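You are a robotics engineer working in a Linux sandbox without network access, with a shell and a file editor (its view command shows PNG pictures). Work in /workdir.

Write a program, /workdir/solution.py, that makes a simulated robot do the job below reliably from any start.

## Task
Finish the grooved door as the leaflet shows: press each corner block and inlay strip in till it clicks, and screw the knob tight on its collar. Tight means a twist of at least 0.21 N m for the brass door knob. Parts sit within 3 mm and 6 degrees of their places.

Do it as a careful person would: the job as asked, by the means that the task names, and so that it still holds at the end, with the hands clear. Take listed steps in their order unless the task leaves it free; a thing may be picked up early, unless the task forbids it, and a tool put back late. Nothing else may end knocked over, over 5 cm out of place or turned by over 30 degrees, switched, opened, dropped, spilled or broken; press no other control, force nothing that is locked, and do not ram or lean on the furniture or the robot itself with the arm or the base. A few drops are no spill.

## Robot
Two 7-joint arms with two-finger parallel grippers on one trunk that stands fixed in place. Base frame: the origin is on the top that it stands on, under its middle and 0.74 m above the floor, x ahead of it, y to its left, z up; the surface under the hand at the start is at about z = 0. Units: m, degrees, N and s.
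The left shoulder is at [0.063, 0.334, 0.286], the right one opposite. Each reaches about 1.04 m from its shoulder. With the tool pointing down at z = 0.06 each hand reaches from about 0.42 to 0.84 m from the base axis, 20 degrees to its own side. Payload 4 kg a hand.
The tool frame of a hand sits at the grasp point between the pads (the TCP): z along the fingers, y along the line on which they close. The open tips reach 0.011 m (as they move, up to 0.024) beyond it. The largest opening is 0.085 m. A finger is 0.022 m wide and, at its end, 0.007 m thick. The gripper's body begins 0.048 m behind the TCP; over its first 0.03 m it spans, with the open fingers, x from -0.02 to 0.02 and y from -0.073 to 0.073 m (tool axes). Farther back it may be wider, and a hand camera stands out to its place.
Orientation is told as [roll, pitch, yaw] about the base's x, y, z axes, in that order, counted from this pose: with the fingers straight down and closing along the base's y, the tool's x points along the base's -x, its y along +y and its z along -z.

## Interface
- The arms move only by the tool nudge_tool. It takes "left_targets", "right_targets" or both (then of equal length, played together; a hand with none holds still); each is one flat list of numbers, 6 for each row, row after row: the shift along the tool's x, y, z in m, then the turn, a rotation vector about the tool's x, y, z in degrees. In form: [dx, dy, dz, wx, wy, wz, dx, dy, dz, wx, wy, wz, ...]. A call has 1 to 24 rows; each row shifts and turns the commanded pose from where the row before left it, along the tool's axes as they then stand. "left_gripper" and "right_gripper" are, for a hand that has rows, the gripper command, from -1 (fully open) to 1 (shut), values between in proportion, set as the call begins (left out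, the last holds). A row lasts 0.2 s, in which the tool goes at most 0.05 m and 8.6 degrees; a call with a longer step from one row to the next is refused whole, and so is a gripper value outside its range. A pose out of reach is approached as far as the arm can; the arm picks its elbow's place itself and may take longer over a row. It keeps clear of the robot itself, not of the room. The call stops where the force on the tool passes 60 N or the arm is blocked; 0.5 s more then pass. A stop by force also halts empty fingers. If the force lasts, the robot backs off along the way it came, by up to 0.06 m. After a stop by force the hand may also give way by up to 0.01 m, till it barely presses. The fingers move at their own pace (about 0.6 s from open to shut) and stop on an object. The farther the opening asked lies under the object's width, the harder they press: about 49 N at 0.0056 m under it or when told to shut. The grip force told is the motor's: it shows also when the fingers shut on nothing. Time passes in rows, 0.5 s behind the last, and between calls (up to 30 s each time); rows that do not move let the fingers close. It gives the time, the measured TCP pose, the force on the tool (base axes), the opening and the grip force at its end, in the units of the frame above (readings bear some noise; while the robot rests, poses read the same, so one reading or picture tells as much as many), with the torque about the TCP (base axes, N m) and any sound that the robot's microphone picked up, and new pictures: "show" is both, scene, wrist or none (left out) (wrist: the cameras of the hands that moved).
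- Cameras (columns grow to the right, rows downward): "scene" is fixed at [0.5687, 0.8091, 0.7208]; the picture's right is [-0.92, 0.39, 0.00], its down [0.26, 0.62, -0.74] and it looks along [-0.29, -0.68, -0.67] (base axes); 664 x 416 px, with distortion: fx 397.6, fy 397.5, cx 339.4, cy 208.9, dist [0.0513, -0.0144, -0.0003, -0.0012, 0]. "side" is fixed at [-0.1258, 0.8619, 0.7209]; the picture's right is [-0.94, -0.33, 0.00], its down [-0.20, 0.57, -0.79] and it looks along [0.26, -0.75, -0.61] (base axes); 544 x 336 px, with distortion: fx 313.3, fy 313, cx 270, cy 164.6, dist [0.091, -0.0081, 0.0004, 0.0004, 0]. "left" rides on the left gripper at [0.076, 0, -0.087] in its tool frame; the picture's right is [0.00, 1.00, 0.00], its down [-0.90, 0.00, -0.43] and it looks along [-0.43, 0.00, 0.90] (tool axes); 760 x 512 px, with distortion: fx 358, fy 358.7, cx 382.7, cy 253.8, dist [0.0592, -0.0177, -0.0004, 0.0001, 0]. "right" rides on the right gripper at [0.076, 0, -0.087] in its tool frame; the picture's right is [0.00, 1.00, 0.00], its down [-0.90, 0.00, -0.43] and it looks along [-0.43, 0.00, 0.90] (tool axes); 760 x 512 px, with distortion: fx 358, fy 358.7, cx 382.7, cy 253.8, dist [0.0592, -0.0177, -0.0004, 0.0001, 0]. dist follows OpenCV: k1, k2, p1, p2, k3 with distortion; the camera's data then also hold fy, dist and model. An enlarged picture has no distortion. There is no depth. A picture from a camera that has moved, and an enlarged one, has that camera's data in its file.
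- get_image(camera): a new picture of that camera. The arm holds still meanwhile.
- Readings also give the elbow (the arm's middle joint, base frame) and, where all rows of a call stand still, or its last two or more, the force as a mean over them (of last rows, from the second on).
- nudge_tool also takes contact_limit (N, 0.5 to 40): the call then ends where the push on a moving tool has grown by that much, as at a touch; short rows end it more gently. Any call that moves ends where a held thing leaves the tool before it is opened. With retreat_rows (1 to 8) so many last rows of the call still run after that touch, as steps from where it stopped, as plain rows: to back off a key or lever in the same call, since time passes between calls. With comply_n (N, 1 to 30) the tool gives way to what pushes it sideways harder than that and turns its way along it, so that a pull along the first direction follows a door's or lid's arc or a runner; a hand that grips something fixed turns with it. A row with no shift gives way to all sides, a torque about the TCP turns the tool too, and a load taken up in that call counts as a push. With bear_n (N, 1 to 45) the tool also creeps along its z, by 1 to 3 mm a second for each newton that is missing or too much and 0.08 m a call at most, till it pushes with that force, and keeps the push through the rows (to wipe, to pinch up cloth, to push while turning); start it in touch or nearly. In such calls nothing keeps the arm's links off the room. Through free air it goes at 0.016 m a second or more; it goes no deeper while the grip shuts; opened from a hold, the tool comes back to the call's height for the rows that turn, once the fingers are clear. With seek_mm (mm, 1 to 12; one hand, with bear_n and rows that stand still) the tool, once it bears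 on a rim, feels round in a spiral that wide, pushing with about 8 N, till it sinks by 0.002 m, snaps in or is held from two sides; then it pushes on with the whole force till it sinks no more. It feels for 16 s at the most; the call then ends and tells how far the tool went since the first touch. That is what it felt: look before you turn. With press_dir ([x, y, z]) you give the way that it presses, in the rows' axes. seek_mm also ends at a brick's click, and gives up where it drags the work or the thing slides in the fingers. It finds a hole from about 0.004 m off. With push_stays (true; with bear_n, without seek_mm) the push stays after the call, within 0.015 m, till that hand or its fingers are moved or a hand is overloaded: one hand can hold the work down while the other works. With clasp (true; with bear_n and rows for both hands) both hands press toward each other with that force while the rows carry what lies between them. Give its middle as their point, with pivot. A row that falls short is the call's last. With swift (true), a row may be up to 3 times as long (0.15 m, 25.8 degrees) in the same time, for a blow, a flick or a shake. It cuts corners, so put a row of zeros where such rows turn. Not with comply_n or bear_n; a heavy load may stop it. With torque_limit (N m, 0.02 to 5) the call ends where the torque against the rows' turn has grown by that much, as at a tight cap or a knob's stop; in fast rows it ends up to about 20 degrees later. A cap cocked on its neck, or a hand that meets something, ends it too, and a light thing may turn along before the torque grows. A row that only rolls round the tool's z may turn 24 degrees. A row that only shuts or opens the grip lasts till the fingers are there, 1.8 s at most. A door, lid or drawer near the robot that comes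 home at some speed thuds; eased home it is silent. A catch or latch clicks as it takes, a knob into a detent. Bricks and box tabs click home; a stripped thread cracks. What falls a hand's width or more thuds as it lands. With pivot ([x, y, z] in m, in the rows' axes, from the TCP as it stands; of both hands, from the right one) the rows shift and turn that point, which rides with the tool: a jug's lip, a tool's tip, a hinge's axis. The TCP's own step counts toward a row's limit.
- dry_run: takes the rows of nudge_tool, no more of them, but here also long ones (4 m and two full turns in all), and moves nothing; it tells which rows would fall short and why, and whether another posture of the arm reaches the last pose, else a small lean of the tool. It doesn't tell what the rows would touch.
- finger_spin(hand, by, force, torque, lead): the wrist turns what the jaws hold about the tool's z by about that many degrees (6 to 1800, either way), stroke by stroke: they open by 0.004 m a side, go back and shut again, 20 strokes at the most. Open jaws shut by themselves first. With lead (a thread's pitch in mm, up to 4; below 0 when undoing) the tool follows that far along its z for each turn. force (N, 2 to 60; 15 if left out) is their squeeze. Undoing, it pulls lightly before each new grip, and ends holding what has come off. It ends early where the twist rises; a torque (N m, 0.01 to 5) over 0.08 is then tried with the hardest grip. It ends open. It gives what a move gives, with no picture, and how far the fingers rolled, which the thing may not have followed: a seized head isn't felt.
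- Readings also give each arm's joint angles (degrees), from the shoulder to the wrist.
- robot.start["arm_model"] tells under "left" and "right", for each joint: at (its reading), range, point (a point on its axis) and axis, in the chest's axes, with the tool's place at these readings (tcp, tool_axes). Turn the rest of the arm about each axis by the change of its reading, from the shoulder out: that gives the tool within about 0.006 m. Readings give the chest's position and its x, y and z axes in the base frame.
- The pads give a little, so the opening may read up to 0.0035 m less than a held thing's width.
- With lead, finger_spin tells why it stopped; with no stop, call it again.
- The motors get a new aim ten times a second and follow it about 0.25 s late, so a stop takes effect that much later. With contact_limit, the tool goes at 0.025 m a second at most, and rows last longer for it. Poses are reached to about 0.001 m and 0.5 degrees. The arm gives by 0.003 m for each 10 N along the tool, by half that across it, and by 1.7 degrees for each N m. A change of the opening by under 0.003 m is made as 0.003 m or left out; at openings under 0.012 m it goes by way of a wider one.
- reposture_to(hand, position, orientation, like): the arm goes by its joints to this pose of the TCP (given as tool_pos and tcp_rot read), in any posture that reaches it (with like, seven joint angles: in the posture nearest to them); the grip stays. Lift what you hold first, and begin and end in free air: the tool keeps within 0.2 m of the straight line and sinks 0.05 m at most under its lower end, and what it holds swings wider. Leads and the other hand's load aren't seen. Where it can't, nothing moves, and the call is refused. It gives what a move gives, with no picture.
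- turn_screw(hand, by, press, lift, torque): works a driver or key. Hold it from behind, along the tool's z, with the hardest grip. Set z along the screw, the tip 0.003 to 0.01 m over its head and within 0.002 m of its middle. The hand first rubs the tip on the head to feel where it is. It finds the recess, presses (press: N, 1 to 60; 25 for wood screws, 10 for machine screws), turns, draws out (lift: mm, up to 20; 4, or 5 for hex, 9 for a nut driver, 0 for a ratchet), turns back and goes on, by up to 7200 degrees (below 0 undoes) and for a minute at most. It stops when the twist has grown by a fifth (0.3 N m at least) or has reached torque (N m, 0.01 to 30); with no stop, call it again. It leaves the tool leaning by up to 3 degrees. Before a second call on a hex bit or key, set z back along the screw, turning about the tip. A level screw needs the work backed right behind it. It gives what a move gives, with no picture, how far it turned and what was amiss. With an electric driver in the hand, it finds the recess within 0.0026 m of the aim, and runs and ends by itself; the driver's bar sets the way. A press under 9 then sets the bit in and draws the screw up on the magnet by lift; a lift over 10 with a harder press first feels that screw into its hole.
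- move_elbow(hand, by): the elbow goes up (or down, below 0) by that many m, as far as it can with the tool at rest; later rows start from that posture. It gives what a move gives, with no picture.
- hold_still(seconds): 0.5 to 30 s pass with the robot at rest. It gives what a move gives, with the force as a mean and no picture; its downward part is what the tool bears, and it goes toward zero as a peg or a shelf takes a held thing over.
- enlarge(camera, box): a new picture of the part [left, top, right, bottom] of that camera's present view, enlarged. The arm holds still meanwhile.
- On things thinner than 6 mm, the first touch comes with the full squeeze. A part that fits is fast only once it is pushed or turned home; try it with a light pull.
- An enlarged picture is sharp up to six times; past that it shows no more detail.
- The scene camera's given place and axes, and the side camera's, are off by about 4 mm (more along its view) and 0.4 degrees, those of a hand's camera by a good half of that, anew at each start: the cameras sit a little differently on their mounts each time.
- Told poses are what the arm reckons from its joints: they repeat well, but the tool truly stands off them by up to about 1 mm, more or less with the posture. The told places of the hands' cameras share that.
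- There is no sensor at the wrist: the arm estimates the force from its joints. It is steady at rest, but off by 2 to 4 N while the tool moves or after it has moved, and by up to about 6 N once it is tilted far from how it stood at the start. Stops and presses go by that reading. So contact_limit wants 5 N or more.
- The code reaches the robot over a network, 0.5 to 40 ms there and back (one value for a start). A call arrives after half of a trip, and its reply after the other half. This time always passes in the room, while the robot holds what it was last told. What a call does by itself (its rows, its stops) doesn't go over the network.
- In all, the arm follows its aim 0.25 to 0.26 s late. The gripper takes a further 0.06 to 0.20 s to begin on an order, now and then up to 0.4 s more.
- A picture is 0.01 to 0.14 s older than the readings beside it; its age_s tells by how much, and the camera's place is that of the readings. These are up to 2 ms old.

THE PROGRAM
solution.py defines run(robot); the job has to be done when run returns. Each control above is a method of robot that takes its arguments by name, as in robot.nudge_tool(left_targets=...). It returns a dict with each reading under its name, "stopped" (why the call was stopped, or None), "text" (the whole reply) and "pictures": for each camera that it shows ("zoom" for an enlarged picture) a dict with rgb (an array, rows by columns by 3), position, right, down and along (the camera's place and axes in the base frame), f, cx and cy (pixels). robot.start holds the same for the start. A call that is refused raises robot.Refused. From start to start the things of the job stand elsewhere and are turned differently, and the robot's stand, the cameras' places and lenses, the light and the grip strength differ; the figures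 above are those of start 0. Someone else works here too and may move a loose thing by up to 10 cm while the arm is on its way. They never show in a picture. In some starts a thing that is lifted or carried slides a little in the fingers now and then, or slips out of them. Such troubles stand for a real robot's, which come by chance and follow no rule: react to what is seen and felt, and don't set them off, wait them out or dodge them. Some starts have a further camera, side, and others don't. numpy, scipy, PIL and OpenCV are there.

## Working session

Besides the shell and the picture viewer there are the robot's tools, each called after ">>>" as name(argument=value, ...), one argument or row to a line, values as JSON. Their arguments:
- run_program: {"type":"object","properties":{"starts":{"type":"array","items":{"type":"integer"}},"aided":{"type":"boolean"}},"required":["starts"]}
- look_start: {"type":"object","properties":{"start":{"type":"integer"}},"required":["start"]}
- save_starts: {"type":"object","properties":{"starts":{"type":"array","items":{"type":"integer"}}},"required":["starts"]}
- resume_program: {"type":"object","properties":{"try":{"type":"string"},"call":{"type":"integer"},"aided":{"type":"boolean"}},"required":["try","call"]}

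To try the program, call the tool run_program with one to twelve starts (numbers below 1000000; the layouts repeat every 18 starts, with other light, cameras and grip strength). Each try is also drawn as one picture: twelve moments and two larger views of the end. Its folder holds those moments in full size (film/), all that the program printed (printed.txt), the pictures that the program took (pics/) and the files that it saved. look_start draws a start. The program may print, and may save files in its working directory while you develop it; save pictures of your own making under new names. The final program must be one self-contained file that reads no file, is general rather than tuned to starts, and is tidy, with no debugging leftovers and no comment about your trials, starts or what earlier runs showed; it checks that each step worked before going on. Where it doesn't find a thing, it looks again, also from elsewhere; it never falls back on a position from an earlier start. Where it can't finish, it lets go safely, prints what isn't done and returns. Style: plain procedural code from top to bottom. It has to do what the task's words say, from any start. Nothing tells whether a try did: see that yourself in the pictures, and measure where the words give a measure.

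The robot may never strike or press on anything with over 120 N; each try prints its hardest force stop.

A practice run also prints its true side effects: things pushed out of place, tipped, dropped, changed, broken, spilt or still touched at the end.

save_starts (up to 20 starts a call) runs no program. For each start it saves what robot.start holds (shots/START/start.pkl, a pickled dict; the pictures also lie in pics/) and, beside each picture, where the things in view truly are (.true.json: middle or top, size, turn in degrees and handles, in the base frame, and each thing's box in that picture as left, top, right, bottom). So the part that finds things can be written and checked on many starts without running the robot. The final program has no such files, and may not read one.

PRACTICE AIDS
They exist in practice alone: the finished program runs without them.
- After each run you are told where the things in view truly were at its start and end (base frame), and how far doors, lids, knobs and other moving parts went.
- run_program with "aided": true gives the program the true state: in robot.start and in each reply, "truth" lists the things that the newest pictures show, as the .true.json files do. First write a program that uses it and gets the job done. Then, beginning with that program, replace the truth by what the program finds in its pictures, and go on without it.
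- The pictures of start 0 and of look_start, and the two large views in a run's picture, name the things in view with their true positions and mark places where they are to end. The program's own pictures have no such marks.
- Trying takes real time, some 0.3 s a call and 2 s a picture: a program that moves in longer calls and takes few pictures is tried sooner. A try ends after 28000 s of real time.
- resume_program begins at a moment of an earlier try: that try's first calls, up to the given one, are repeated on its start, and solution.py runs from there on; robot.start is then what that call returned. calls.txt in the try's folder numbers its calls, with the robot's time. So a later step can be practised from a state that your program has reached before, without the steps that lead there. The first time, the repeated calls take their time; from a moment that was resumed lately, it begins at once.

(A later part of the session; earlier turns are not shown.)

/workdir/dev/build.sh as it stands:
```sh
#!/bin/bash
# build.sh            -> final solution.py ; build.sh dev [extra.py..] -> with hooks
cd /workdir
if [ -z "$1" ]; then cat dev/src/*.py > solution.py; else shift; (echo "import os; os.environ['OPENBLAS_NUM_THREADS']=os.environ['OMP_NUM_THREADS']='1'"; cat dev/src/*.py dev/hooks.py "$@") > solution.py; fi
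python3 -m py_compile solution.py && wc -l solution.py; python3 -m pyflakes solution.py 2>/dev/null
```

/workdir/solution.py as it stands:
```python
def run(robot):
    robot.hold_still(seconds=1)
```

```bash
cd /workdir && cat dev/src/60_grasping.py
```

```text
# ---------------------------------------------------------------- choosing a grip

# How low fingers may reach on a part, in its own frame, so that they stay above the door when it is seated.
LOWEST_TIP = {"block": TENON + 0.0015, "collar": 0.0012, "knob": 0.012, **{kind: TENON + 0.0015 for kind in STRIP_LENGTH}}
SYMMETRY = {"block": 90, "collar": 30, "knob": 30, **{kind: 180 for kind in STRIP_LENGTH}}
HOVER, SEAT_HOVER = 0.045, 0.075
MOST_SLANT = 56


def ways_to_hold(kind):
    """For each way: the pads' axes at the middle of the faces held, in the part's frame, and points on those faces."""
    if kind in STRIP_LENGTH:
        reach = STRIP_LENGTH[kind] / 2 - 0.012
        holds = [(shift(x, 0, z) @ turn(X, roll), width, 0.007, 0.004, least)
                 for x in np.linspace(-reach, reach, 1 + 2 * int(reach / 0.01))
                 for roll, z, width, least in ((0, 0.010, 0.012, 0.3), (90, 0.008, 0.016, 0.7))]
        tilts = [side + tilt for side in (0, 180) for tilt in range(-45, 46, 15)]
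    else:
        z, width, half_length, half_height, apart = {"block": (0.010, 0.024, 0.012, 0.004, 90), "knob": (0.021, 0.030, 0.001, 0.005, 22.5),
                                                     "collar": (0.004, 0.034, 0.001, 0.004, 22.5)}[kind]
        holds = [(turn(Z, yaw) @ shift(0, 0, z), width, half_length, half_height, 0.15 if kind == "block" else 0.4)
                 for yaw in np.arange(0, 180, apart)]
        tilts = np.arange(-180, 180, 15)
    ways = []
    for (frame, width, half_length, half_height, least), tilt in product(holds, tilts):
        face = box(np.linspace(-half_length, half_length, 9), [0], np.linspace(-half_height, half_height, 9))
        ways.append(SimpleNamespace(frame=frame @ DOWN @ turn(Y, tilt), width=width, face=place(turn(Y, -tilt), face), least=least))
    return ways


def rests_for(kind, tool):
    """The ways in which a part can be laid down by a tool with that pose in the part's frame, the most upright first."""
    if kind in STRIP_LENGTH:
        rests = [turn(X, roll) for roll in (90, -90, 180, 0)]
    else:
        rests = [np.eye(4)] + [turn(X, 90) @ turn(Z, yaw - heading(tool[:3, 1])) for yaw in (0, 180)] + [turn(X, 180)]
    rests = [shift(0, 0, -place(rest, SHAPES[kind].corners)[:, 2].min()) @ rest for rest in rests]
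    return [rest for rest in rests if lean(-(rest @ tool)[:3, 2]) < MOST_SLANT]


def firmest_grip(kind, way, pose, solids, for_seat):
    """Shifts the pads on a part at a pose to where they hold most of it and keep off the solids; None if they cannot.

    The finger tips leave room for seating the part, or else for laying it down more upright.
    """
    shifts = box(np.arange(-0.009, 0.0091, 0.003), [0], np.arange(-0.01, 0.0071, 0.0005))
    on_pad = way.face - shifts[:, None]
    held = (np.clip((PAD_HALF_WIDTH - np.abs(on_pad[..., 0])) / 0.003, 0, 1) * np.clip(0.5 - on_pad[..., 2] / 0.001, 0, 1)).mean(1)
    cost = 2 * (1 - held) + 20 * np.abs(shifts[:, 0]) + 10 * np.abs(shifts[:, 2])
    shifts[:, 2] -= tip_depth(way.width)
    tips = place(way.frame, shifts[:, None] + [(x, 0, tip_depth(way.width)) for x in (-PAD_HALF_WIDTH, PAD_HALF_WIDTH)])
    usable = (held >= way.least) & (place(pose, tips)[..., 2].min(1) > 0.0012)
    if for_seat:
        usable &= tips[..., 2].min(1) > LOWEST_TIP[kind] - 1e-6
    elif kind not in STRIP_LENGTH:
        usable &= place(rests_for(kind, way.frame)[0], tips)[..., 2].min(1) > 0.003
    shifts, cost = shifts[usable], cost[usable]

    def gaps(opening, back=0.0):
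        return distance_to(solids, place(pose @ way.frame, shifts[:, None] + finger_points(opening) - back * Z)).min(1, initial=1)

    cost = np.where(gaps(way.width) > 0.001, cost, np.inf)
    best = None
    for spare, penalty in ((0.007, 0), (0.0045, 0.3), (0.003, 0.7), (0.002, 1.2)):
        opening = way.width + 2 * spare
        if np.isfinite(cost).any() and (not best or cost.min() + penalty < best.cost):
            free = np.where(np.minimum(gaps(opening), gaps(opening, 0.01)) > 0.001, cost + penalty, np.inf)
            if free.min() < (best.cost if best else np.inf):
                best = SimpleNamespace(tool=way.frame @ shift(*shifts[free.argmin()]), opening=opening, cost=free.min())
    if best:
        fingers = place(pose @ best.tool, finger_points(best.opening))
        best.cost += sum(0.5 for leeway in (0.003, 0.006) if distance_to(solids, fingers + lathe((0, leeway), sides=4)[:, None]).min() < 0)
    return best


def shows_an_end(hand, load):
    """Whether the hand's camera sees an end of the strip that it holds."""
    lens, ends = lens_at(hand, np.eye(4)), spine_of(SimpleNamespace(kind=load.kind, pose=load.grip))[[0, -1]]
    return (in_picture(lens, project(lens, ends)[0], 20) & (ends[:, 0] > 0.025)).any()


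def plan_seating(hand, load, seat):
    """The posture in which a hand best puts its load on the seat; None if it cannot, held as it is."""
    if lean(-load.grip[2, :3]) > 50 or (load.kind in STRIP_LENGTH and not shows_an_end(hand, load)):
        return None
    solids, choices = things_near((S.door @ seat)[:3, 3]), []
    for yaw in range(0, 360, SYMMETRY[load.kind]):
        goal = S.door @ seat @ turn(Z, yaw) @ inv(load.grip)
        if distance_to(solids, place(goal, finger_points(load.width + 0.006))).min() > -0.0015 and hand_fits(goal, solids):
            posture = best_posture(hand, [shift(0, 0, SEAT_HOVER) @ goal, goal])
            if posture:
                lens = lens_at(hand, posture.poses[0])
                door_seen = in_picture(lens, project(lens, place(S.door, DOOR.points))[0], 80).mean()
                posture.seat, posture.cost = seat @ turn(Z, yaw), posture.cost + max(0, 1 - door_seen / 0.25)
                choices.append(posture)
    return cheapest(choices)


def plan_grasp(part, seat):
    """The best hand and grip for a part: one that can take it to its seat, or else one from which to grip it anew."""
    options = []
    for way in ways_to_hold(part.kind):
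        slant, off_top, off_middle = lean(-(part.pose @ way.frame)[:3, 2]), lean(-way.frame[:3, 2]), abs(way.frame[0, 3])
        if slant < MOST_SLANT:
            if off_top < 50:
                options.append((slant / 40 + off_top / 40 + off_middle / 0.05, way, True))
            if part.kind in STRIP_LENGTH:
                options.append((5 + slant / 40 + max(0, 0.043 - off_middle) / 0.015 + off_middle / 0.2, way, False))
            else:
                options.append((6 + slant / 60 + off_top / 200 + lean(rests_for(part.kind, way.frame)[0][:3, 2]) / 22, way, False))
    solids, best = things_near(middle_of(part), part), None
    for base_cost, way, direct in sorted(options, key=lambda option: option[0]):
        if best and base_cost + 1.5 > best.cost:
            break
        grip = firmest_grip(part.kind, way, part.pose, solids, direct)
        for hand, flip in product(HANDS, (0, 180)) if grip else ():
            tool = part.pose @ grip.tool @ turn(Z, flip)
            posture = hand_fits(tool, solids) and best_posture(hand, [tool @ shift(0, 0, -HOVER), tool, shift(0, 0, HOVER) @ tool])
            if posture:
                posture.load = SimpleNamespace(kind=part.kind, grip=inv(tool) @ part.pose, width=way.width)
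                posture.opening = grip.opening
                posture.cost += base_cost + grip.cost + reach_cost(hand, tool[:3, 3]) - 0.5 + (part.failures - 1) * S.random.random()
                if direct and (not best or posture.cost < best.cost):
                    seating = plan_seating(hand, posture.load, seat)
                    posture.cost += 0.5 * seating.cost if seating else np.inf
                if posture.cost < (best.cost if best else np.inf):
                    best = posture
    return best


# ---------------------------------------------------------------- picking up, handing over and setting down

def feel_towards(hand, pose, stride=0.004, limit=8):
    """Moves slowly to a pose and stops at a touch; tells how far from it the tool ended."""
    nudge(hand, rows_through(hand, [pose], stride), contact_limit=limit)
    check_load(hand)
    return norm(tool_pose(hand)[:3, 3] - pose[:3, 3])


def close_on(hand, load):
    """Shuts the fingers; if they do not find the width that they should, they open again."""
    before = opening_of(hand)
    set_opening(hand, 0)
    if not load.width - 0.0045 < opening_of(hand) < load.width + 0.002:
        set_opening(hand, before)
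        raise Trouble("the fingers did not close properly on the %s" % load.kind)
    S.load[hand], load.mishaps = load, 0


def let_go(hand, spare=0.004):
    load, S.load[hand] = S.load[hand], None
    set_opening(hand, load.width + 2 * spare)


def pick_up(part, plan):
    """Grips a part that was just examined, and lifts it."""
    hand, load, shape = plan.hand, plan.load, SHAPES[part.kind]
    set_opening(hand, plan.opening)
    go_alone(plan)
    view, blockers = look(hand, corners_of(part)), moved(S.door, [DOOR_SLAB]) + board_solids()
    spread = [0.003, 0.003, 0.004, 4, 4, 3] if part.propped else [0.002, 0.002, 0.0005, 1, 1, 2]
    both = fit(shape, part.pose, [part.view, view], spread, [0.002, 0.001, 0.0005][not part.propped:], None, blockers)
    result = fit(shape, both.pose, [view], [0.002, 0.002, 1e-4, 0.2, 0.2, 2], [0.001, 0.0005, 0.00025], None, blockers)
    if result.share < 0.45:
        raise Trouble("the %s is no longer where it was" % part.kind)
    part.pose = result.pose
    tool = part.pose @ inv(load.grip)
    move(hand, tool @ shift(0, 0, -0.026))
    move_exactly(hand, tool @ shift(0, 0, -0.022))
    if feel_towards(hand, tool) > 0.0025:
        raise Trouble("the fingers met something on the way to the %s" % part.kind)
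    load.grip = inv(tool_pose(hand)) @ part.pose
    close_on(hand, load)
    S.loose = [other for other in S.loose if other is not part]
    move(hand, shift(0, 0, 0.012) @ tool_pose(hand), 0.004)
    move(hand, shift(0, 0, HOVER) @ tool_pose(hand))
    check_load(hand)


def see_load(hand, holder, view):
    """Measures in a view how a held part lies now; a part that slid has stayed flat between the pads."""
    load = S.load[holder]
    shape, tool = SHAPES[load.kind], tool_pose(holder)
    spread = [0.004, 0.001, 0.003, 1.5, 5, 1.5] if hand == holder else [0.005, 0.003, 0.004, 1.5, 5, 1.5]
    blurs = [0.002, 0.001, 0.0005, 0.00025, 0.00015]

    def slid(pose, *slides):
        about = tool @ shift(0, 0, 0.02)
        return [about @ shift(x, 0, z) @ turn(Y, angle) @ inv(about) @ pose for x, z, angle in product(*slides)]

    result = fit(shape, tool @ load.grip, [view], spread, blurs, tool)
    if result.share < 0.6:
        result = best_fit(shape, slid(tool @ load.grip, (-0.008, 0, 0.008), (0, 0.004), (-12, 0, 12)), [view], spread, blurs, tool)
    if load.kind in STRIP_LENGTH:
        result = best_fit(shape, slid(result.pose, (-0.002, 0, 0.002), [0], (-2, 0, 2)), [view],
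                          [0.002, 0.001, 0.002, 1.5, 2, 1.5], blurs[2:], tool)
    if result.share < 0.4:
        raise Trouble("the %s was not made out in the hand" % load.kind)
    return result.pose


def measure_grip(hand):
    load = S.load[hand]
    view = look(hand, place(tool_pose(hand) @ load.grip, SHAPES[load.kind].corners))
    load.grip = inv(view.tool) @ see_load(hand, hand, view)
    return view


def plan_handover(giver, seat):
    """Postures in which the other hand can take a strip by the sides of its head, if possible ready for its seat."""
    taker, given, grips = OTHER[giver], S.load[giver], []
    for way, flip in product(ways_to_hold(given.kind), (0, 180)):
        off_top = lean(-way.frame[:3, 2])
        if off_top < 35 and abs(way.frame[0, 3] - inv(given.grip)[0, 3]) > 0.038:
            grip = firmest_grip(given.kind, way, shift(0, 0, 1), [], True)
            load = SimpleNamespace(kind=given.kind, grip=inv(grip.tool @ turn(Z, flip)), width=way.width)
            hand_spheres = np.vstack([HAND_SPHERES, finger_spheres(0.024)])
            gap = (cdist(*(place(inv(each.grip), hand_spheres[:, :3]) for each in (given, load)))
                   - hand_spheres[:, 3] - hand_spheres[:, 3:]).min()
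            if gap > 0.008 and shows_an_end(taker, load):
                load.cost = off_top / 20 + abs(way.frame[0, 3]) / 0.03 + 2 * max(0, 1 - gap / 0.025)
                grips.append(load)
    grips = sorted(grips, key=lambda load: load.cost)[:24]
    for load in grips:
        load.cost += 0 if plan_seating(taker, load, seat) else 10
    choices = []
    for load in sorted(grips, key=lambda load: load.cost)[:4]:
        into_strip = given.grip[2, :3] + load.grip[2, :3]
        level = turn(X, -90 - heading(into_strip[1:])) if norm(into_strip[1:]) > 0.3 else turn(X, 90)
        for _ in range(60):
            spot = S.random.uniform((0.18, -0.2, 0.1), (0.42, 0.2, 0.26))
            pose = shift(*spot) @ turn(Z, S.random.uniform(0, 360)) @ turn(X, S.random.normal(0, 12)) @ level
            giving, taking = pose @ inv(given.grip), pose @ inv(load.grip)
            first = best_posture(giver, [giving, giving @ shift(0, 0, -0.08)], finger_spheres(given.width, given), TRAVEL_FLOOR)
            second = first and best_posture(taker, [taking @ shift(0, 0, -0.1), taking], finger_spheres(0.024), TRAVEL_FLOOR, first)
            if second and off_table(spot[None])[0] < -0.04:
                narrow = max(0, 1 - clearance(taker, second.joints, beside=first)[0] / 0.06)
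                choices.append(SimpleNamespace(giving=first, taking=second, load=load,
                                               cost=load.cost + first.cost + second.cost + 5 * spot[2] + 2 * narrow))
        if len(choices) >= 6:
            break
    return cheapest(choices)


def hand_over(plan):
    """Passes a strip to the other hand."""
    giver, taker, load = plan.giving.hand, plan.taking.hand, plan.load
    set_opening(taker, load.width + 0.016)
    go_alone(plan.giving)
    travel(plan.taking)
    for back in (0.05, 0.022):
        move_exactly(taker, tool_pose(giver) @ S.load[giver].grip @ inv(load.grip) @ shift(0, 0, -back), 0.0015, 0.7)
        S.load[giver].grip = inv(tool_pose(giver)) @ see_load(taker, giver, look(taker))
    strip = tool_pose(giver) @ S.load[giver].grip
    if feel_towards(taker, strip @ inv(load.grip)) > 0.0025:
        raise Trouble("the fingers met something on the way to the %s" % load.kind)
    load.grip = inv(tool_pose(taker)) @ strip
    close_on(taker, load)
    let_go(giver, 0.008)
    move(giver, tool_pose(giver) @ shift(0, 0, -0.08), 0.015)
    check_load(taker)


def plan_laying(hand, rest):
    """The posture in which a hand best lays its load on a free spot in a rest, with a view to the next grip; or None."""
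    load, shape, cells, choices = S.load[hand], SHAPES[S.load[hand].kind], table_cells(), []
    solids = [planes for planes in things_near(S.door[:3, 3], reach=1.0) if planes is not TABLE_TOP]
    room = np.minimum(distance_to(solids, cells), -off_table(cells) - 0.02)
    cells = cells[np.argsort(norm(cells - tool_pose(hand)[:3, 3], axis=1) - 10 * np.minimum(room, 0.05))]
    for attempt in range(600):
        axes = turn(Z, S.random.uniform(0, 360)) @ rest
        cell = cells[S.random.integers(min(len(cells), 30 + attempt))]
        pose = shift(*(cell - place(axes, shape.middle))[:2]) @ axes
        part, tool = SimpleNamespace(kind=load.kind, pose=pose, failures=1), pose @ inv(load.grip)
        fingers = place(tool, finger_points(load.width + 0.012))
        if distance_to(solids, np.vstack([fingers, spine_of(part)])).min() < 0.012 or fingers[:, 2].min() < -0.001:
            continue
        posture = hand_fits(tool, solids) and best_posture(hand, [shift(0, 0, HOVER) @ tool, tool, tool @ shift(0, 0, -HOVER)])
        if posture:
            next_grasp = plan_grasp(part, SEATS[S.done][1])
            posture.cost += reach_cost(hand, cell) + (2 * next_grasp.cost if next_grasp else 100)
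            choices.append(posture)
        if len(choices) == 20:
            break
    return cheapest(choices)


def set_down(hand):
    """Lays the held part on a free spot, as nearly upright as the grip allows."""
    load = S.load[hand]
    plan = next(filter(None, (plan_laying(hand, rest) for rest in rests_for(load.kind, inv(load.grip)))), None)
    if not plan:
        raise Trouble("no free spot for the %s" % load.kind)
    go_alone(plan)
    move(hand, shift(0, 0, 0.012) @ plan.poses[1])
    feel_towards(hand, plan.poses[1], 0.002, 6)
    part = SimpleNamespace(kind=load.kind, pose=tool_pose(hand) @ load.grip, merit=1.0, failures=0)
    part.seen, part.yaw = middle_of(part), heading(part.pose[:3, 0] if abs(part.pose[2, 0]) < 0.7 else part.pose[:3, 1])
    S.loose.append(part)
    let_go(hand, 0.006)
    move(hand, plan.poses[2])


def tips_at(point, yaw, tilt):
    """The tool pose in which the lowest edge of the shut fingers is at a point."""
    axes = turn(Z, yaw) @ turn(Y, tilt) @ DOWN
    points = place(axes, finger_points(0))
    return shift(*(point - points[points[:, 2] < points[:, 2].min() + 1e-4].mean(0))) @ axes


def plan_drag(part, change, obstacles):
    """The posture in which shut fingers best press on a part and slide it by a level change; None if they cannot."""
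    section = place(part.pose, SHAPES[part.kind].corners * [part.kind not in STRIP_LENGTH, 1, 1])
    top, up = section[section[:, 2] > section[:, 2].max() - 0.001].mean(0), shift(0, 0, HOVER)
    for along in np.unique(np.array([0, 0.2, 0.4]) * STRIP_LENGTH.get(part.kind, 0)):
        choices = []
        for side, yaw, tilt in product({along, -along}, part.yaw + np.arange(0, 360, 45), (0, 20, -20, 40, -40)):
            start = tips_at(top + side * part.pose[:3, 0], yaw, tilt)
            end = shift(*change) @ start
            track = place(start, finger_points(0)) + np.linspace(0, 1, 10)[:, None, None] * change
            if distance_to(obstacles, track).min() > 0.002 and hand_fits(start, obstacles) and hand_fits(end, obstacles):
                choices += [best_posture(hand, [up @ start, start, end, up @ end]) for hand in HANDS]
        if cheapest(choices):
            return cheapest(choices)


def drag(part, seat):
    """Slides a part that cannot be gripped where it lies to where it can, or at least to a more open place."""
    obstacles = [planes for planes in things_near(middle_of(part), part, 0.3) if planes is not TABLE_TOP]
    spine, pose, changes, best = spine_of(part), part.pose, [], None
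    room = min(distance_to(obstacles, spine).min(), SHAPES[part.kind].corners[:, 1].max() + 0.004) - 0.001
    for distance, way in product((0.02, 0.04, 0.07, 0.1), place(turn(Z, part.yaw), lathe((0, 1), sides=12))):
        track = spine + np.linspace(0, distance, 20)[:, None, None] * way
        if distance_to(obstacles, track).min() > room and off_table(track[-1]).max() < max(-0.02, off_table(spine).max()):
            openness = np.minimum(distance_to(obstacles, track[-1] + 0.01 * Z), 0.08).mean()
            changes.append((openness - 0.3 * distance + 0.003 * part.failures * S.random.random(), distance * way))
    for _, change in sorted(changes, key=lambda each: -each[0])[:16]:
        plan = plan_drag(part, change, obstacles)
        part.pose = shift(*change) @ pose
        helps = plan and plan_grasp(part, seat)
        part.pose, best = pose, plan if helps else best or plan
        if helps:
            break
    if not best:
        raise Trouble("the %s can be neither gripped nor slid" % part.kind)
    hand, (_, start, end, _) = best.hand, best.poses
    go_alone(best)
    set_opening(hand, 0)
    if feel_towards(hand, shift(0, 0, -0.004) @ start, 0.004, 5) < 0.007:
        nudge(hand, [np.zeros(6)] * 3, bear_n=6, press_dir=down_for(hand))
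        nudge(hand, rows_through(hand, [end @ inv(start) @ tool_pose(hand)], 0.002), bear_n=6, press_dir=down_for(hand))
        part.pose = shift(*(tool_pose(hand) - start)[:2, 3]) @ pose
        part.seen = middle_of(part)
    rise(hand, HOVER)
```

```bash
cd /workdir && cat dev/src/70_seating.py dev/src/80_knob.py dev/src/90_run.py; cat dev/hooks.py dev/off.py dev/chaos.py dev/lg.sh
```

```text
# ---------------------------------------------------------------- putting parts in their seats

# How far above its seat a part first meets the door, its neighbours or the stud, and how far above it it comes to rest.
MEETS = {"block": TENON, "collar": STUD_TOP - DOOR_TOP, "knob": 0.010, **{kind: 0.010 for kind in STRIP_LENGTH}}
RESTS_AT = {"block": 0.0012, "collar": 0.0, "knob": 0.0064, **{kind: 0.0018 for kind in STRIP_LENGTH}}


def see_door(view, held=()):
    """The door's pose as a close view of it and its blocks shows it; the pose known so far if the view shows too little."""
    heads = [place(seat, SHAPES[kind].pieces[0]) for kind, seat in SEATS[:S.done] if kind == "block"]
    others = solids_of(part for part in seated_parts() if part.kind != "block")
    result = fit(make_shape(*heads, lines=DOOR_LINES, spacing=0.003, most=30), S.door, [view],
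                 [0.003, 0.003, 0.002, 0.4, 0.4, 0.7], [0.002, 0.001, 0.0005, 0.00025], None, others + list(held))
    if result.share < 0.5 or result.count < 20:
        return S.door
    S.door = shift(*result.pose[:2, 3]) @ turn(Z, heading(result.pose[:3, 0]))
    return result.pose


def aim(hand, seat):
    """Measures the held part and the door with the same camera; gives the tool pose in which the part would be seated."""
    load = S.load[hand]
    view = measure_grip(hand)
    if view.focal[0] > 1.1 * S.lens[hand].focal[0]:
        view = look(hand)
    return see_door(view, moved(view.tool @ load.grip, SHAPES[load.kind].solids)) @ seat @ inv(load.grip)


def insert(hand, seat):
    """Lines the held part up over its seat, lowers it in until it rests, and lets it go."""
    kind = S.load[hand].kind
    above = shift(0, 0, MEETS[kind] + 0.004)

    def is_in():
        return S.snaps or tool_pose(hand)[2, 3] - goal[2, 3] < RESTS_AT[kind] + 0.0018

    for _ in range(2):
        goal = aim(hand, seat)
        for _ in range(3):
            move_exactly(hand, above @ goal, 0.0004, 0.25)
            last, goal = goal, aim(hand, seat)
            change = step_between(last, goal)
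            if norm(change[:3]) < 0.0008 and norm(change[3:]) < 1.5:
                break
        move_exactly(hand, above @ goal, 0.0004, 0.25)
        feel_towards(hand, shift(0, 0, RESTS_AT[kind] - 0.003) @ goal, 0.002, 12)
        if not is_in():
            nudge(hand, [np.zeros(6)] * 3, bear_n=10, seek_mm=3, press_dir=down_for(hand))
            check_load(hand)
        if is_in():
            let_go(hand)
            rise(hand, 0.03)
            return
        rise(hand, MEETS[kind] + 0.03)
    raise Trouble("the %s did not go into its seat" % kind)


def missed_seat(kind, seat):
    """Notes that a part has to be fetched again from near its seat, and gives the trouble to raise."""
    S.placed, S.lost_at = False, (S.door @ seat)[:3, 3]
    return Trouble("the %s is not in its seat" % kind)


def see_on_stud(hand, kind, seat):
    """Where the collar or the knob sits on the stud, and how high above its seat."""
    shape = SHAPES[kind]
    door = see_door(look(hand), moved(S.door @ seat, shape.solids))
    guesses = [door @ seat @ shift(0, 0, height) for height in np.linspace(0, RESTS_AT[kind], 3)]
    result = best_fit(shape, guesses, [look(hand, place(guesses[1], shape.corners))], [0.0007, 0.0007, 0.003, 1, 1, 0],
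                      [0.001, 0.0005, 0.00025], door, moved(door, [DOOR_SLAB]))
    if result.share < 0.45:
        raise missed_seat(kind, seat)
    return result.pose[:3, 3], step_between(door @ seat, result.pose)[2]


def check_collar(seat):
    hand = look_at((S.door @ seat)[:3, 3], 0.19, np.arange(0, 360, 45))
    if see_on_stud(hand, "collar", seat)[1] > 0.004:
        raise missed_seat("collar", seat)


def plan_press(point):
    """A posture for pressing down on a point with the tips of shut fingers."""
    choices = []
    for tilt in (0, 15, -15, 30, -30):
        for hand, yaw in product(HANDS, range(0, 360, 30)):
            tool = tips_at(point, heading(-tool_pose(hand)[:3, 0]) + yaw, tilt)
            posture = best_posture(hand, [shift(0, 0, 0.025) @ tool, tool])
            if posture:
                posture.cost += abs(tilt) / 15 + reach_cost(hand, point) + is_parked(hand)
                choices.append(posture)
        if choices and cheapest(choices).cost < 2:
            break
    if not choices:
        raise Trouble("no way to press on the seat")
    return cheapest(choices)


def press(point):
    """Feels for a part's top at a point and presses there, harder and harder, until it clicks.

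    Tells how far above the point the finger tips ended.
    """
    plan = plan_press(point)
    hand, flush = plan.hand, plan.poses[1]
    go_alone(plan)
    set_opening(hand, 0)
    feel_towards(hand, shift(0, 0, -0.0035) @ flush)
    if -0.002 < tool_pose(hand)[2, 3] - flush[2, 3] < 0.004:
        for force in (25, 35, 45):
            if not S.snaps:
                nudge(hand, [np.zeros(6)] * 5, bear_n=force, press_dir=down_for(hand))
        if not S.snaps:
            nudge(hand, [np.r_[down_for(hand), 0, 0, 0] * 0.001] * 4)
    height = tool_pose(hand)[2, 3] - flush[2, 3]
    rise(hand, 0.05)
    return height


def press_home(kind, seat):
    """Presses a part that lies in its seat until it clicks and sits flush."""
    reach, heights = 0.35 * STRIP_LENGTH.get(kind, 0), []
    for along in (0, reach, -reach):
        heights.append(press(place(S.door @ seat, [along, 0, HEAD_TOP])))
        if S.snaps and abs(heights[-1]) < 0.0015:
            return
        if not S.snaps and not -0.002 < heights[-1] < 0.004:
            break
    if not S.snaps and np.abs(heights).max() > 0.0006:
        raise missed_seat(kind, seat)


# ---------------------------------------------------------------- the knob

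THREAD_PITCH = 0.001
TIGHT = 0.4  # N m: over the 0.21 asked for by as much as the wrist's estimate may be off
KNOB_GRIP = SimpleNamespace(kind="knob", width=0.030)


def plan_stroke(knob):
    """The posture from which a hand can turn the knob far in one stroke, with its tool as upright as can be."""
    for tilt, sweep in ((0, 180), (0, 120), (15, 120), (15, 90), (22, 120), (22, 90), (30, 90), (30, 60)):
        choices = []
        for hand, yaw, side in product(HANDS, range(0, 360, 15), {tilt, -tilt}):
            grip = turn(Z, yaw) @ shift(0, 0, 0.021) @ DOWN @ turn(Y, side) @ shift(0, 0, 0.006 - tip_depth(KNOB_GRIP.width))
            poses = [knob @ turn(Z, -angle) @ grip for angle in (0, -8, *range(15, sweep + 1, 15))]
            posture = best_posture(hand, [shift(0, 0, HOVER) @ poses[0]] + poses)
            if posture:
                posture.grip, posture.sweep = grip, sweep
                posture.cost += reach_cost(hand, knob[:3, 3])
                choices.append(posture)
        if choices:
            return cheapest(choices)
    raise Trouble("no way to turn the knob")


def turn_knob(plan, knob):
    """Turns the knob round the stud, stroke by stroke, until it withstands the twist through several small steps."""
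    hand, stopped = plan.hand, False

    def row(degrees):
        return step_between(plan.grip, shift(0, 0, -THREAD_PITCH * degrees / 360) @ turn(Z, -degrees) @ plan.grip)

    def twist_in_step():
        nudge(hand, [row(3)])
        return S.reading[hand + "_ft_torque"][2]

    def turn_back():
        angle = (60 - heading((inv(knob) @ tool_pose(hand) @ inv(plan.grip))[:3, 0])) % 360 - 60
        move_through(hand, [knob @ turn(Z, -each) @ plan.grip for each in [*np.arange(angle - 8, -4, -8), -6, 0]])

    idle_twist = np.mean([twist_in_step() for _ in range(12)])
    for _ in range(8 + 2600 // plan.sweep):
        turn_back()
        close_on(hand, KNOB_GRIP)
        twists = []
        while stopped and len(twists) < 12:
            twists.append(twist_in_step() - idle_twist)
            if sum(twists[-6:]) / 6 > TIGHT:
                return
        stopped = nudge(hand, [row(7.5)] * int((plan.sweep - 3 * len(twists)) / 7.5), torque_limit=TIGHT)
        let_go(hand, 0.006)
    raise Trouble("the knob did not get tight")


def screw_tight(seat):
    """Screws the knob that sits on the stud down, and checks that it lies on its collar."""
    plan = plan_stroke(S.door @ seat)
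    hand = plan.hand
    set_opening(hand, KNOB_GRIP.width + 0.016)
    go_alone(plan)
    middle, _ = see_on_stud(hand, "knob", seat)
    knob = shift(*(middle - (S.door @ seat)[:3, 3])[:2]) @ S.door @ seat
    move_exactly(hand, shift(0, 0, 0.028) @ knob @ plan.grip)
    if feel_towards(hand, knob @ plan.grip) > 0.0025:
        raise Trouble("the fingers met something on the way to the knob")
    try:
        turn_knob(plan, knob)
    finally:
        if S.load[hand]:
            let_go(hand, 0.006)
    rise(hand, HOVER)
    if see_on_stud(hand, "knob", seat)[1] > 0.002:
        raise Trouble("the knob is not down on its collar")


# ---------------------------------------------------------------- the job

def holder():
    return next((hand for hand in HANDS if S.load[hand]), None)


def take_hold(kind, seat):
    """Picks a part of the kind up, or at least slides one to where it can be picked up."""
    part = find(kind, (S.door @ seat)[:3, 3])
    plan = plan_grasp(part, seat)
    if plan:
        pick_up(part, plan)
    else:
        drag(part, seat)


def fetch(kind, seat):
    """Gets a part of the kind into a hand that can seat it; gives the posture for doing so."""
    for _ in range(12):
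        hand = holder()
        if not hand:
            take_hold(kind, seat)
        elif S.load[hand].mishaps >= 2:
            set_down(hand)
        else:
            measure_grip(hand)
            seating = plan_seating(hand, S.load[hand], seat)
            if seating:
                return seating
            handover = kind in STRIP_LENGTH and plan_handover(hand, seat)
            if handover:
                hand_over(handover)
            else:
                set_down(hand)
    raise Trouble("the %s could not be gripped for its seat" % kind)


def fit_part(kind, seat):
    """Takes the next part to its seat, unless it has got there already, and makes it fast."""
    if holder() or not S.placed:
        S.placed = False
        seating = fetch(kind, seat)
        go_alone(seating)
        S.placed = True
        insert(seating.hand, seating.seat)
    if kind == "knob":
        screw_tight(seat)
    elif kind == "collar":
        check_collar(seat)
    else:
        press_home(kind, seat)


def persist(tries, step, *arguments):
    """Tries a step until it works, backing off after each mishap; tells whether it did."""
    for _ in range(tries):
        try:
            step(*arguments)
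            return True
        except Trouble as trouble:
            print("Mishap: %s." % trouble)
            back_off()
    return False


def get_ready():
    """Learns where the cameras sit and where the door and everything round it lie."""
    for hand in HANDS:
        calibrate_camera(hand)
    if not locate_leaflet(locate_door(), 0.025):
        S.leaflet = moved(S.door, [LEAFLET_ZONE])
    S.parking = {hand: find_parking(hand) for hand in HANDS}
    survey()


def lay_aside():
    if holder():
        set_down(holder())


def lower_and_let_go(hand):
    """Puts the held part down on whatever lies under it."""
    nudge(hand, rows_through(hand, [shift(0, 0, -tool_pose(hand)[2, 3]) @ tool_pose(hand)], 0.005), contact_limit=6)
    let_go(hand)
    rise(hand, HOVER)


def clear_hands():
    for hand in sorted(HANDS, key=is_parked):
        park(hand)


def run(robot):
    start = robot.start
    S.robot, S.reading, S.random = robot, start, np.random.default_rng(1)
    S.arms = {hand: read_arm(start, hand) for hand in HANDS}
    S.mount, S.load = dict.fromkeys(HANDS, CAMERA_MOUNT), dict.fromkeys(HANDS)
    S.lens = {hand: make_view(start["pictures"][hand], hand) for hand in HANDS}
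    S.leaflet_pose, S.leaflet, S.boards = None, [], []
    S.loose, S.hunches, S.not_there, S.shunned, S.done, S.snaps = [], [], [], [], 0, 0
    if persist(2, get_ready):
        for kind, seat in SEATS:
            S.snaps, S.placed, S.lost_at = 0, False, None
            if not persist(12, fit_part, kind, seat):
                break
            S.done += 1
        if not persist(2, lay_aside) and holder():
            persist(1, lower_and_let_go, holder())
        persist(3, clear_hands)
    if S.done < len(SEATS):
        print("Not done: %s." % ", ".join(kind for kind, _ in SEATS[S.done:]))
    else:
        print("The door is finished.")


# ================= dev hooks (never in the final file) =================
import pickle, time, traceback, functools, sys
cv2.setNumThreads(1)
np.set_printoptions(precision=4, suppress=True, linewidth=200)
MM = np.array([1e3, 1e3, 1e3, 1, 1, 1])
DBG = SimpleNamespace(n=0, truth={}, tag='', calls=0, depth=0, stack=[])
CALLF = open('calls.pkl', 'wb'); LOGF = open('log.txt', 'a')
def log(*a): print('[%.0f #%d]' % (S.reading['t'], DBG.calls) + ' ' * DBG.depth, *a, file=LOGF, flush=True)
def notes(r=None):
    r = r or S.reading
    return [l[:200] for l in r['text'].split('\n') if not l.startswith(('t:', 'left_', 'right_', 'chest', 'stops so')) and 'joints allow' not in l]
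def st(h, tag=''):
    r = S.reading; log(tag, r[h+'_tool_pos'], r[h+'_tcp_rot'], 'F', r[h+'_force'], 'T', r[h+'_ft_torque'], 'w', r[h+'_grip_width'])
def state():
    keep = {k: getattr(S, k, None) for k in ('door', 'mount', 'leaflet', 'leaflet_pose', 'boards', 'done', 'not_there', 'load', 'arms', 'parking', 'snaps')}
    keep['loose'] = [SimpleNamespace(**{a: b for a, b in vars(p).items() if a != 'view'}) for p in getattr(S, 'loose', [])]
    return keep
def _trouble(self, *a):
    Exception.__init__(self, *a); self.told = 1; log('X', sys._getframe(1).f_code.co_name, 'TROUBLE', *a)
Trouble.__init__ = _trouble
_make_view = make_view
def make_view(picture, hand=None):
    v = _make_view(picture, hand)
    DBG.n += 1; v.n = DBG.n
    d = dict(picture); d['rgb'] = cv2.imencode('.png', np.asarray(picture['rgb'])[..., ::-1])[1]
    pickle.dump(dict(picture=d, hand=hand, reading={k: x for k, x in S.reading.items() if k != 'pictures'}, S=state(), tag='/'.join(DBG.stack), truth=DBG.truth, call=DBG.calls), open('v%03d.pkl' % DBG.n, 'wb'))
    return v
class Spy:
    def __init__(s, robot): s.r = robot; s.start = robot.start; s.Refused = robot.Refused
    def __getattr__(s, name):
        def call(**k):
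            out = getattr(s.r, name)(**k)
            DBG.calls += 1
            pickle.dump((name, k, {a: b for a, b in out.items() if a not in ('pictures', 'truth')}), CALLF); CALLF.flush()
            if 'truth' in out and out.get('pictures'): DBG.truth = out['truth']
            if name not in ('get_image', 'enlarge', 'dry_run'):
                n = notes(out)
                if n: print('[%.0f #%d]   ! %s: %s' % (out['t'], DBG.calls, name, n), file=LOGF, flush=True)
            return out
        return call
def brief(x):
    if isinstance(x, np.ndarray) and x.shape == (4, 4): return 'P(%s|%s)' % (np.round(x[:3, 3] * 1e3, 1), np.round(Rotation.from_matrix(x[:3, :3]).as_euler('xyz', degrees=True), 1))
    if isinstance(x, np.ndarray): return str((x * MM).round(2) if x.shape == (6,) else x.round(4))
    if isinstance(x, float): return '%.4f' % x
    if isinstance(x, SimpleNamespace):
        if hasattr(x, 'rgb'): return 'v%d' % x.n
        return '{' + ' '.join('%s=%s' % (k, brief(v.round() if k == 'joints' else v)) for k, v in vars(x).items() if k in ('hand', 'kind', 'pose', 'joints', 'cost', 'gap', 'load', 'grip', 'opening', 'share', 'count', 'giving', 'taking', 'merit', 'sweep')) + '}'
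    if isinstance(x, (list, tuple)): return '[%d]' % len(x)
    return str(x)
def trace(name, args=True, enter=False, after=None):
    f = globals()[name]
    @functools.wraps(f)
    def g(*a, **k):
        t0 = time.process_time()
        if enter: log('>', name, *(brief(x) for x in a if args))
        DBG.stack.append(name); DBG.depth += enter
        try: r = f(*a, **k)
        except Trouble as e:
            DBG.stack.pop(); DBG.depth -= enter
            if not hasattr(e, 'told'): e.told = 1; log('X', name, 'TROUBLE', e)
            raise
        DBG.stack.pop(); DBG.depth -= enter
        cpu = time.process_time() - t0
        if not enter or r is not None or after: log('<', name, *(brief(x) for x in a if args and not enter), '->', brief(r), after(r, *a) if after else '', '(cpu %.1f)' % cpu if cpu > 1 else '')
        return r
    globals()[name] = g
_fit = fit
def fit(*a, **k):
    r = _fit(*a, **k); DBG.fit = r; return r
_best_fit = best_fit
def best_fit(*a):
    r = _best_fit(*a); DBG.fit = r; return r
lastfit = lambda *a: 'share %.2f n %d v%d' % (DBG.fit.share, DBG.fit.count, DBG.n)
def tool_state(r, hand, *a):
    x = S.reading; return '%s F%s w%s' % (brief(tool_pose(hand)), x[hand + '_force'], x[hand + '_grip_width'])
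for n in ('fit_part', 'pick_up', 'hand_over', 'set_down', 'insert', 'press_home', 'screw_tight', 'back_off', 'search_near', 'drag'):
    if n in globals(): trace(n, enter=True, args=n in ('fit_part', 'search_near'))
trace('survey', enter=True, after=lambda r: '%s boards %d ' % (brief(S.door), len(S.boards)) + ' '.join('%s%s' % (p.kind, middle_of(p)[:2].round(3)) for p in S.loose))
trace('examine', args=False, after=lambda r, p: brief(p) + ' v%d' % DBG.n)
trace('recognise', args=False)
for n in ('plan_handover', 'find_door', 'plan_stroke', 'plan_laying'): trace(n, args=False)
_plan_grasp = plan_grasp
def plan_grasp(*a):
    r = _plan_grasp(*a)
    if not DBG.stack or DBG.stack[-1] not in ('plan_laying', 'drag'): log('< plan_grasp ->', brief(r))
    return r
trace('take_posture')
trace('calibrate_camera', after=lambda r, h: brief(step_between(CAMERA_MOUNT, S.mount[h])))
trace('see_load', args=False, after=lambda r, h, o, v: 'grip change %s %s' % (brief(step_between(tool_pose(o) @ S.load[o].grip, r)), lastfit()))
trace('see_door', args=False, after=lastfit); trace('see_on_stud', args=False, after=lambda r, *a: '%s %.1f %s' % (r[0], r[1] * 1e3, lastfit()))
trace('aim', args=False, after=lambda r, h, s: 'to go ' + brief(step_between(tool_pose(h), r)))
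for n in ('feel_towards', 'close_on'): trace(n, args=False, after=tool_state)
trace('press', args=False)
_nudge = nudge
def nudge(hand, rows, **o):
    r = _nudge(hand, rows, **o)
    if 'bear_n' in o or 'torque_limit' in o: log('nudge', {a: b for a, b in o.items() if a != 'press_dir'}, tool_state(r, hand), 'T', S.reading[hand + '_ft_torque'])
    return r
_run = run
def run(robot):
    try: _run(Spy(robot))
    finally: log('END seated', S.done, 'cpu %.0f' % time.process_time())
"""offline helpers: load the source parts and saved pictures"""
import glob,pickle,json,os,sys,time
for f in sorted(glob.glob('/workdir/dev/src/*.py')): exec(compile(open(f).read(),f,'exec'),globals())
np.set_printoptions(precision=4,suppress=True,linewidth=170)
sys.path.insert(0,'/workdir/dev')
from mont import mont
def L(f): return pickle.load(open(f,'rb'))
if 'tool_pose' not in globals():
    def tool_pose(h):
        T=shift(*S.reading[h+'_tool_pos']); T[:3,:3]=Rotation.from_euler('xyz',S.reading[h+'_tcp_rot'],degrees=True).as_matrix()@np.diag([-1.,1,-1]); return T
    def opening_of(h): return S.reading[h+'_grip_width']
S.mount={h:CAMERA_MOUNT for h in HANDS}; S.done=0; S.not_there=[]; S.hunches=[]; S.shunned=[]; S.leaflet_pose=None; S.random=np.random.default_rng(0)
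def draw(view,items,scale=1,crop=None,blockers=()):
    im=np.ascontiguousarray(view.rgb[...,::-1]).astype(np.uint8); im=cv2.resize(im,None,fx=scale,fy=scale,interpolation=cv2.INTER_CUBIC)
    for k,(shape,pose) in enumerate(items):
        pts,_=visible_edges(shape,pose,view,view.blockers+list(blockers))
        for u,v in (project(view,pts)[0]+0.5)*scale-0.5: cv2.circle(im,(int(u*16),int(v*16)),20,[(0,0,255),(0,255,0),(255,0,0),(255,0,255)][k%4],-1,cv2.LINE_AA,4)
    if crop is not None: im=im[int(crop[1]*scale):int(crop[3]*scale),int(crop[0]*scale):int(crop[2]*scale)]
    return im
def calls(d):
    out=[]
    with open(d+'/calls.pkl','rb') as f:
        while True:
            try: out.append(pickle.load(f))
            except EOFError: return out
def V(f):
    """view from a saved v*.pkl; sets S.reading/S.mount"""
    d=L(f); p=dict(d['picture']); p['rgb']=cv2.imdecode(p['rgb'],1)[...,::-1]
    S.reading=d['reading']
    for k,x in d['S'].items():
        if x is not None: setattr(S,k,x)
    if d['S'].get('seated') is not None: S.done=len(d['S']['seated'])
    v=make_view(p,d['hand']); v.tag=d['tag']; v.truth=d['truth']; v.reading=d['reading']; v.file=f
    return v
def views(d,tag=None):
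    out=[]
    for f in sorted(glob.glob(d+'/v*.pkl')):
        t=L(f)['tag']; t=t if isinstance(t,str) else t[0]
        if tag is None or t==tag: out.append(V(f))
    return out
SURVEYS=sorted(glob.glob('/workdir/runs/00[678]_start*'),key=lambda d:int(d.split('start')[-1]))
KIND={'corner block':'block','long inlay strip':'long strip','short inlay strip':'short strip','brass inlay strip':'brass strip','knob collar':'collar','brass door knob':'knob','leaflet':'leaflet','grooved laminate door':'door','short strip board':'short board','long strip board':'long board'}
def all_truth(d):
    T={}
    for f in sorted(glob.glob(d+'/v*.pkl')):
        for t in L(f)['truth']: T[(t['name'],tuple(np.round(t['centre'][:2],2)))]=dict(t,kind=KIND[t['name']])
    out=[]
    for t in T.values():
        if not any(o['kind']==t['kind'] and norm(np.subtract(o['centre'],t['centre']))<0.005 for o in out): out.append(t)
    return out
cv2.setNumThreads(1)
_st=L('/workdir/shots/0/start.pkl')
S.lens={h:SimpleNamespace(rgb=np.zeros((512,760,3)),focal=np.array([358.,358.]),centre=np.array([380.,256.]),distortion=np.array([0.05,-0.017,0,0,0])) for h in HANDS}
# ---- dev only: drop the load on purpose now and then
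CH = SimpleNamespace(rng=None, count={})
_move_through = move_through
def move_through(hand, poses, stride=0.048, **options):
    if CH.rng is None: CH.rng = np.random.default_rng(int(abs(S.reading['left_tool_pos'][0]) * 1e4 + S.lens['left'].focal[0] * 100))
    caller = sys._getframe(1).f_code.co_name
    load = S.load[hand]
    if load and load is not KNOB_GRIP and caller == 'travel' and not S.load[OTHER[hand]] and CH.count.get(S.done, 0) < 1 and CH.rng.random() < 0.7:
        rows = rows_through(hand, poses, stride)
        if len(rows) > 3:
            CH.count[S.done] = CH.count.get(S.done, 0) + 1
            k = int(CH.rng.integers(1, len(rows)))
            nudge(hand, rows[:k])
            nudge(hand, rows[k:k + 2], **{hand + '_gripper': float(1 - 2 * (load.width + 0.012) / WIDEST)})
            log('CHAOS drop', load.kind, tool_pose(hand)[:3, 3])
            set_opening(hand, 0)
            raise Trouble('chaos')
    _move_through(hand, poses, stride, **options)
#!/bin/bash
# lg.sh run from to : compact log between sim times
awk -v a=${2:-0} -v b=${3:-99999} '{t=substr($1,2)+0; if (t>=a && t<=b) print}' $1/log.txt | grep -v -e '< recognise' -e '> fetch' -e '> find' -e '< find' -e '> pick_up' -e '< pick_up' -e 'the force on the tool changed' -e '< press ->' -e '< insert' | sed -e 's/  */ /g' -e 's/; the commanded pose.*//' -e 's/merit=[0-9.]*//' -e 's/kind=//g' -e 's/pose=//g' | cut -c1-${W:-175}
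```

```bash
cd /workdir && dev/build.sh; nproc; ls runs | tail -30; for s in 69 71 73 77 84; do echo == $s; grep -n -e CHAOS -e 'TROUBLE' -e 'search_near' -e '< survey' runs/018_start$s/log.txt | cut -c1-200 | tail -n 40 | head -14; done
```

```text
1970 solution.py
2
016_start49
016_start50
017_start51
017_start52
017_start53
017_start54
017_start55
017_start56
017_start58
017_start61
017_start63
017_start64
017_start66
017_start68
018_start69
018_start70
018_start71
018_start73
018_start74
018_start75
018_start77
018_start79
018_start81
018_start82
018_start84
018_start86
019_start82
020_start82
021_start82
022_start82
== 69
7:[52 #29] < survey -> None P([331.  100.1   0. ]|[ 0. -0.  0.]) boards 2 long strip[0.471 0.23 ] knob[ 0.067 -0.115] long strip[0.304 0.39 ] collar[ 0.589 -0.175] block[ 0.369 -0.359] brass strip[0.3
41:[135 #83]  CHAOS drop block [ 0.1822 -0.0919  0.1297]
42:[136 #84]  X move_through TROUBLE chaos
45:[138 #85]  > search_near [ 0.1818 -0.0921  0.1297]
150:[409 #270]   CHAOS drop long strip [0.438  0.2504 0.1069]
151:[410 #271]   X move_through TROUBLE chaos
154:[412 #272]  > search_near [0.4383 0.2504 0.1065]
222:[575 #391]   CHAOS drop short strip [ 0.2715 -0.1576  0.1772]
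223:[576 #392]   X move_through TROUBLE chaos
226:[577 #393]  > search_near [ 0.2714 -0.1576  0.1771]
240:[632 #418]   X pick_up TROUBLE the short strip is no longer where it was
245:[637 #422]  > search_near [ 0.326  -0.285   0.0184]
287:[746 #501]   CHAOS drop short strip [ 0.373  -0.2003  0.1574]
288:[747 #502]   X move_through TROUBLE chaos
== 71
240:[614 #398]   X move_through TROUBLE chaos
243:[616 #399]  > search_near [0.1656 0.1473 0.1216]
310:[793 #517]  CHAOS drop long strip [0.3845 0.2148 0.1209]
311:[794 #518]  X move_through TROUBLE chaos
314:[796 #519]  > search_near [0.3842 0.2151 0.121 ]
358:[915 #608]  < survey -> None P([329.6 149.    0. ]|[ 0. -0. -0.]) boards 2 knob[ 0.217 -0.246] brass strip[0.223 0.612] long strip[0.401 0.376] collar[ 0.569 -0.26 ] short strip[ 0.329 -0.36 ] sho
405:[1060 #694]  CHAOS drop short strip [0.3247 0.0112 0.1642]
406:[1061 #695]  X move_through TROUBLE chaos
409:[1063 #696]  > search_near [0.3247 0.0112 0.1642]
490:[1254 #845]  CHAOS drop brass strip [0.2972 0.0494 0.126 ]
491:[1255 #846]  X move_through TROUBLE chaos
494:[1257 #847]  > search_near [0.2983 0.0488 0.1263]
510:[1356 #894]   X plan_route TROUBLE no clear way for the right arm
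516:[1442 #925]  < survey -> None P([330.1 150.    0. ]|[ 0.  -0.   0.1]) boards 2 knob[ 0.215 -0.246] collar[ 0.571 -0.259] (cpu 43.6)
== 73
5:[34 #22] < survey -> None P([329.3 149.5   0. ]|[-0.  -0.  -0.3]) boards 2 knob[ 0.478 -0.238] long strip[0.379 0.395] brass strip[0.24  0.604] long strip[0.377 0.44 ] block[0.478 0.038] block[ 0.33
40:[104 #79]  CHAOS drop block [ 0.2879 -0.0011  0.1178]
41:[105 #80]  X move_through TROUBLE chaos
44:[107 #81]  > search_near [ 0.2879 -0.0013  0.1178]
80:[176 #145]  CHAOS drop block [ 0.5432 -0.0917  0.1808]
81:[178 #146]  X move_through TROUBLE chaos
84:[179 #147]  > search_near [ 0.5434 -0.0916  0.1807]
150:[361 #261]  CHAOS drop block [ 0.4936 -0.1918  0.1151]
151:[362 #262]  X move_through TROUBLE chaos
154:[364 #263]  > search_near [ 0.4935 -0.1918  0.115 ]
249:[590 #431]  CHAOS drop long strip [0.2627 0.1293 0.1178]
250:[591 #432]  X move_through TROUBLE chaos
253:[592 #433]  > search_near [0.2628 0.1294 0.1178]
263:[771 #509]  < survey -> None P([330.4 149.5   0. ]|[-0.  0. -0.]) boards 2 knob[ 0.474 -0.23 ] brass strip[0.24  0.605] collar[ 0.122 -0.22 ] short strip[ 0.394 -0.296] short strip[ 0.28  -0.105] 
== 77
7:[90 #44] < survey -> None P([330.2 150.3   0. ]|[-0.  -0.   0.1]) boards 2 long strip[0.377 0.603] knob[ 0.452 -0.341] collar[ 0.257 -0.315] block[ 0.317 -0.231] block[ 0.389 -0.265] block[0.475 0.0
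44:[160 #100]   X move_through TROUBLE the left hand was stopped on its way
47:[161 #101]  > search_near [ 0.4872 -0.033   0.0886]
65:[217 #134]  CHAOS drop block [ 0.3934 -0.147   0.119 ]
66:[218 #135]  X move_through TROUBLE chaos
69:[220 #136]  > search_near [ 0.3935 -0.1469  0.1189]
81:[250 #155]   X move_through TROUBLE the right hand was stopped on its way
84:[251 #156]  > search_near [ 0.3535 -0.2369  0.1389]
121:[356 #222]  X move_through TROUBLE the right hand was stopped on its way
124:[357 #223]  > search_near [0.2623 0.0297 0.1181]
133:[387 #243]   X move_through TROUBLE the left hand was stopped on its way
136:[388 #244]  > search_near [0.2613 0.0295 0.1021]
179:[501 #329]  CHAOS drop block [ 0.5272 -0.0629  0.1226]
180:[502 #330]  X move_through TROUBLE chaos
== 84
126:[337 #220]   X move_through TROUBLE chaos
129:[339 #221]  > search_near [ 0.4421 -0.2386  0.0929]
215:[540 #372]  CHAOS drop long strip [0.4237 0.3848 0.1266]
216:[541 #373]  X move_through TROUBLE chaos
219:[542 #374]  > search_near [0.4236 0.3848 0.1266]
254:[618 #433]   CHAOS drop long strip [0.2853 0.5111 0.123 ]
255:[619 #434]   X move_through TROUBLE chaos
258:[621 #435]  > search_near [0.2851 0.5112 0.1228]
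333:[831 #552]   CHAOS drop short strip [0.2635 0.1382 0.1777]
334:[832 #553]   X move_through TROUBLE chaos
337:[834 #554]  > search_near [0.2637 0.138  0.1772]
380:[949 #633]   CHAOS drop short strip [0.3034 0.1519 0.1331]
381:[950 #634]   X move_through TROUBLE chaos
384:[952 #635]  > search_near [0.3034 0.1519 0.133 ]
```

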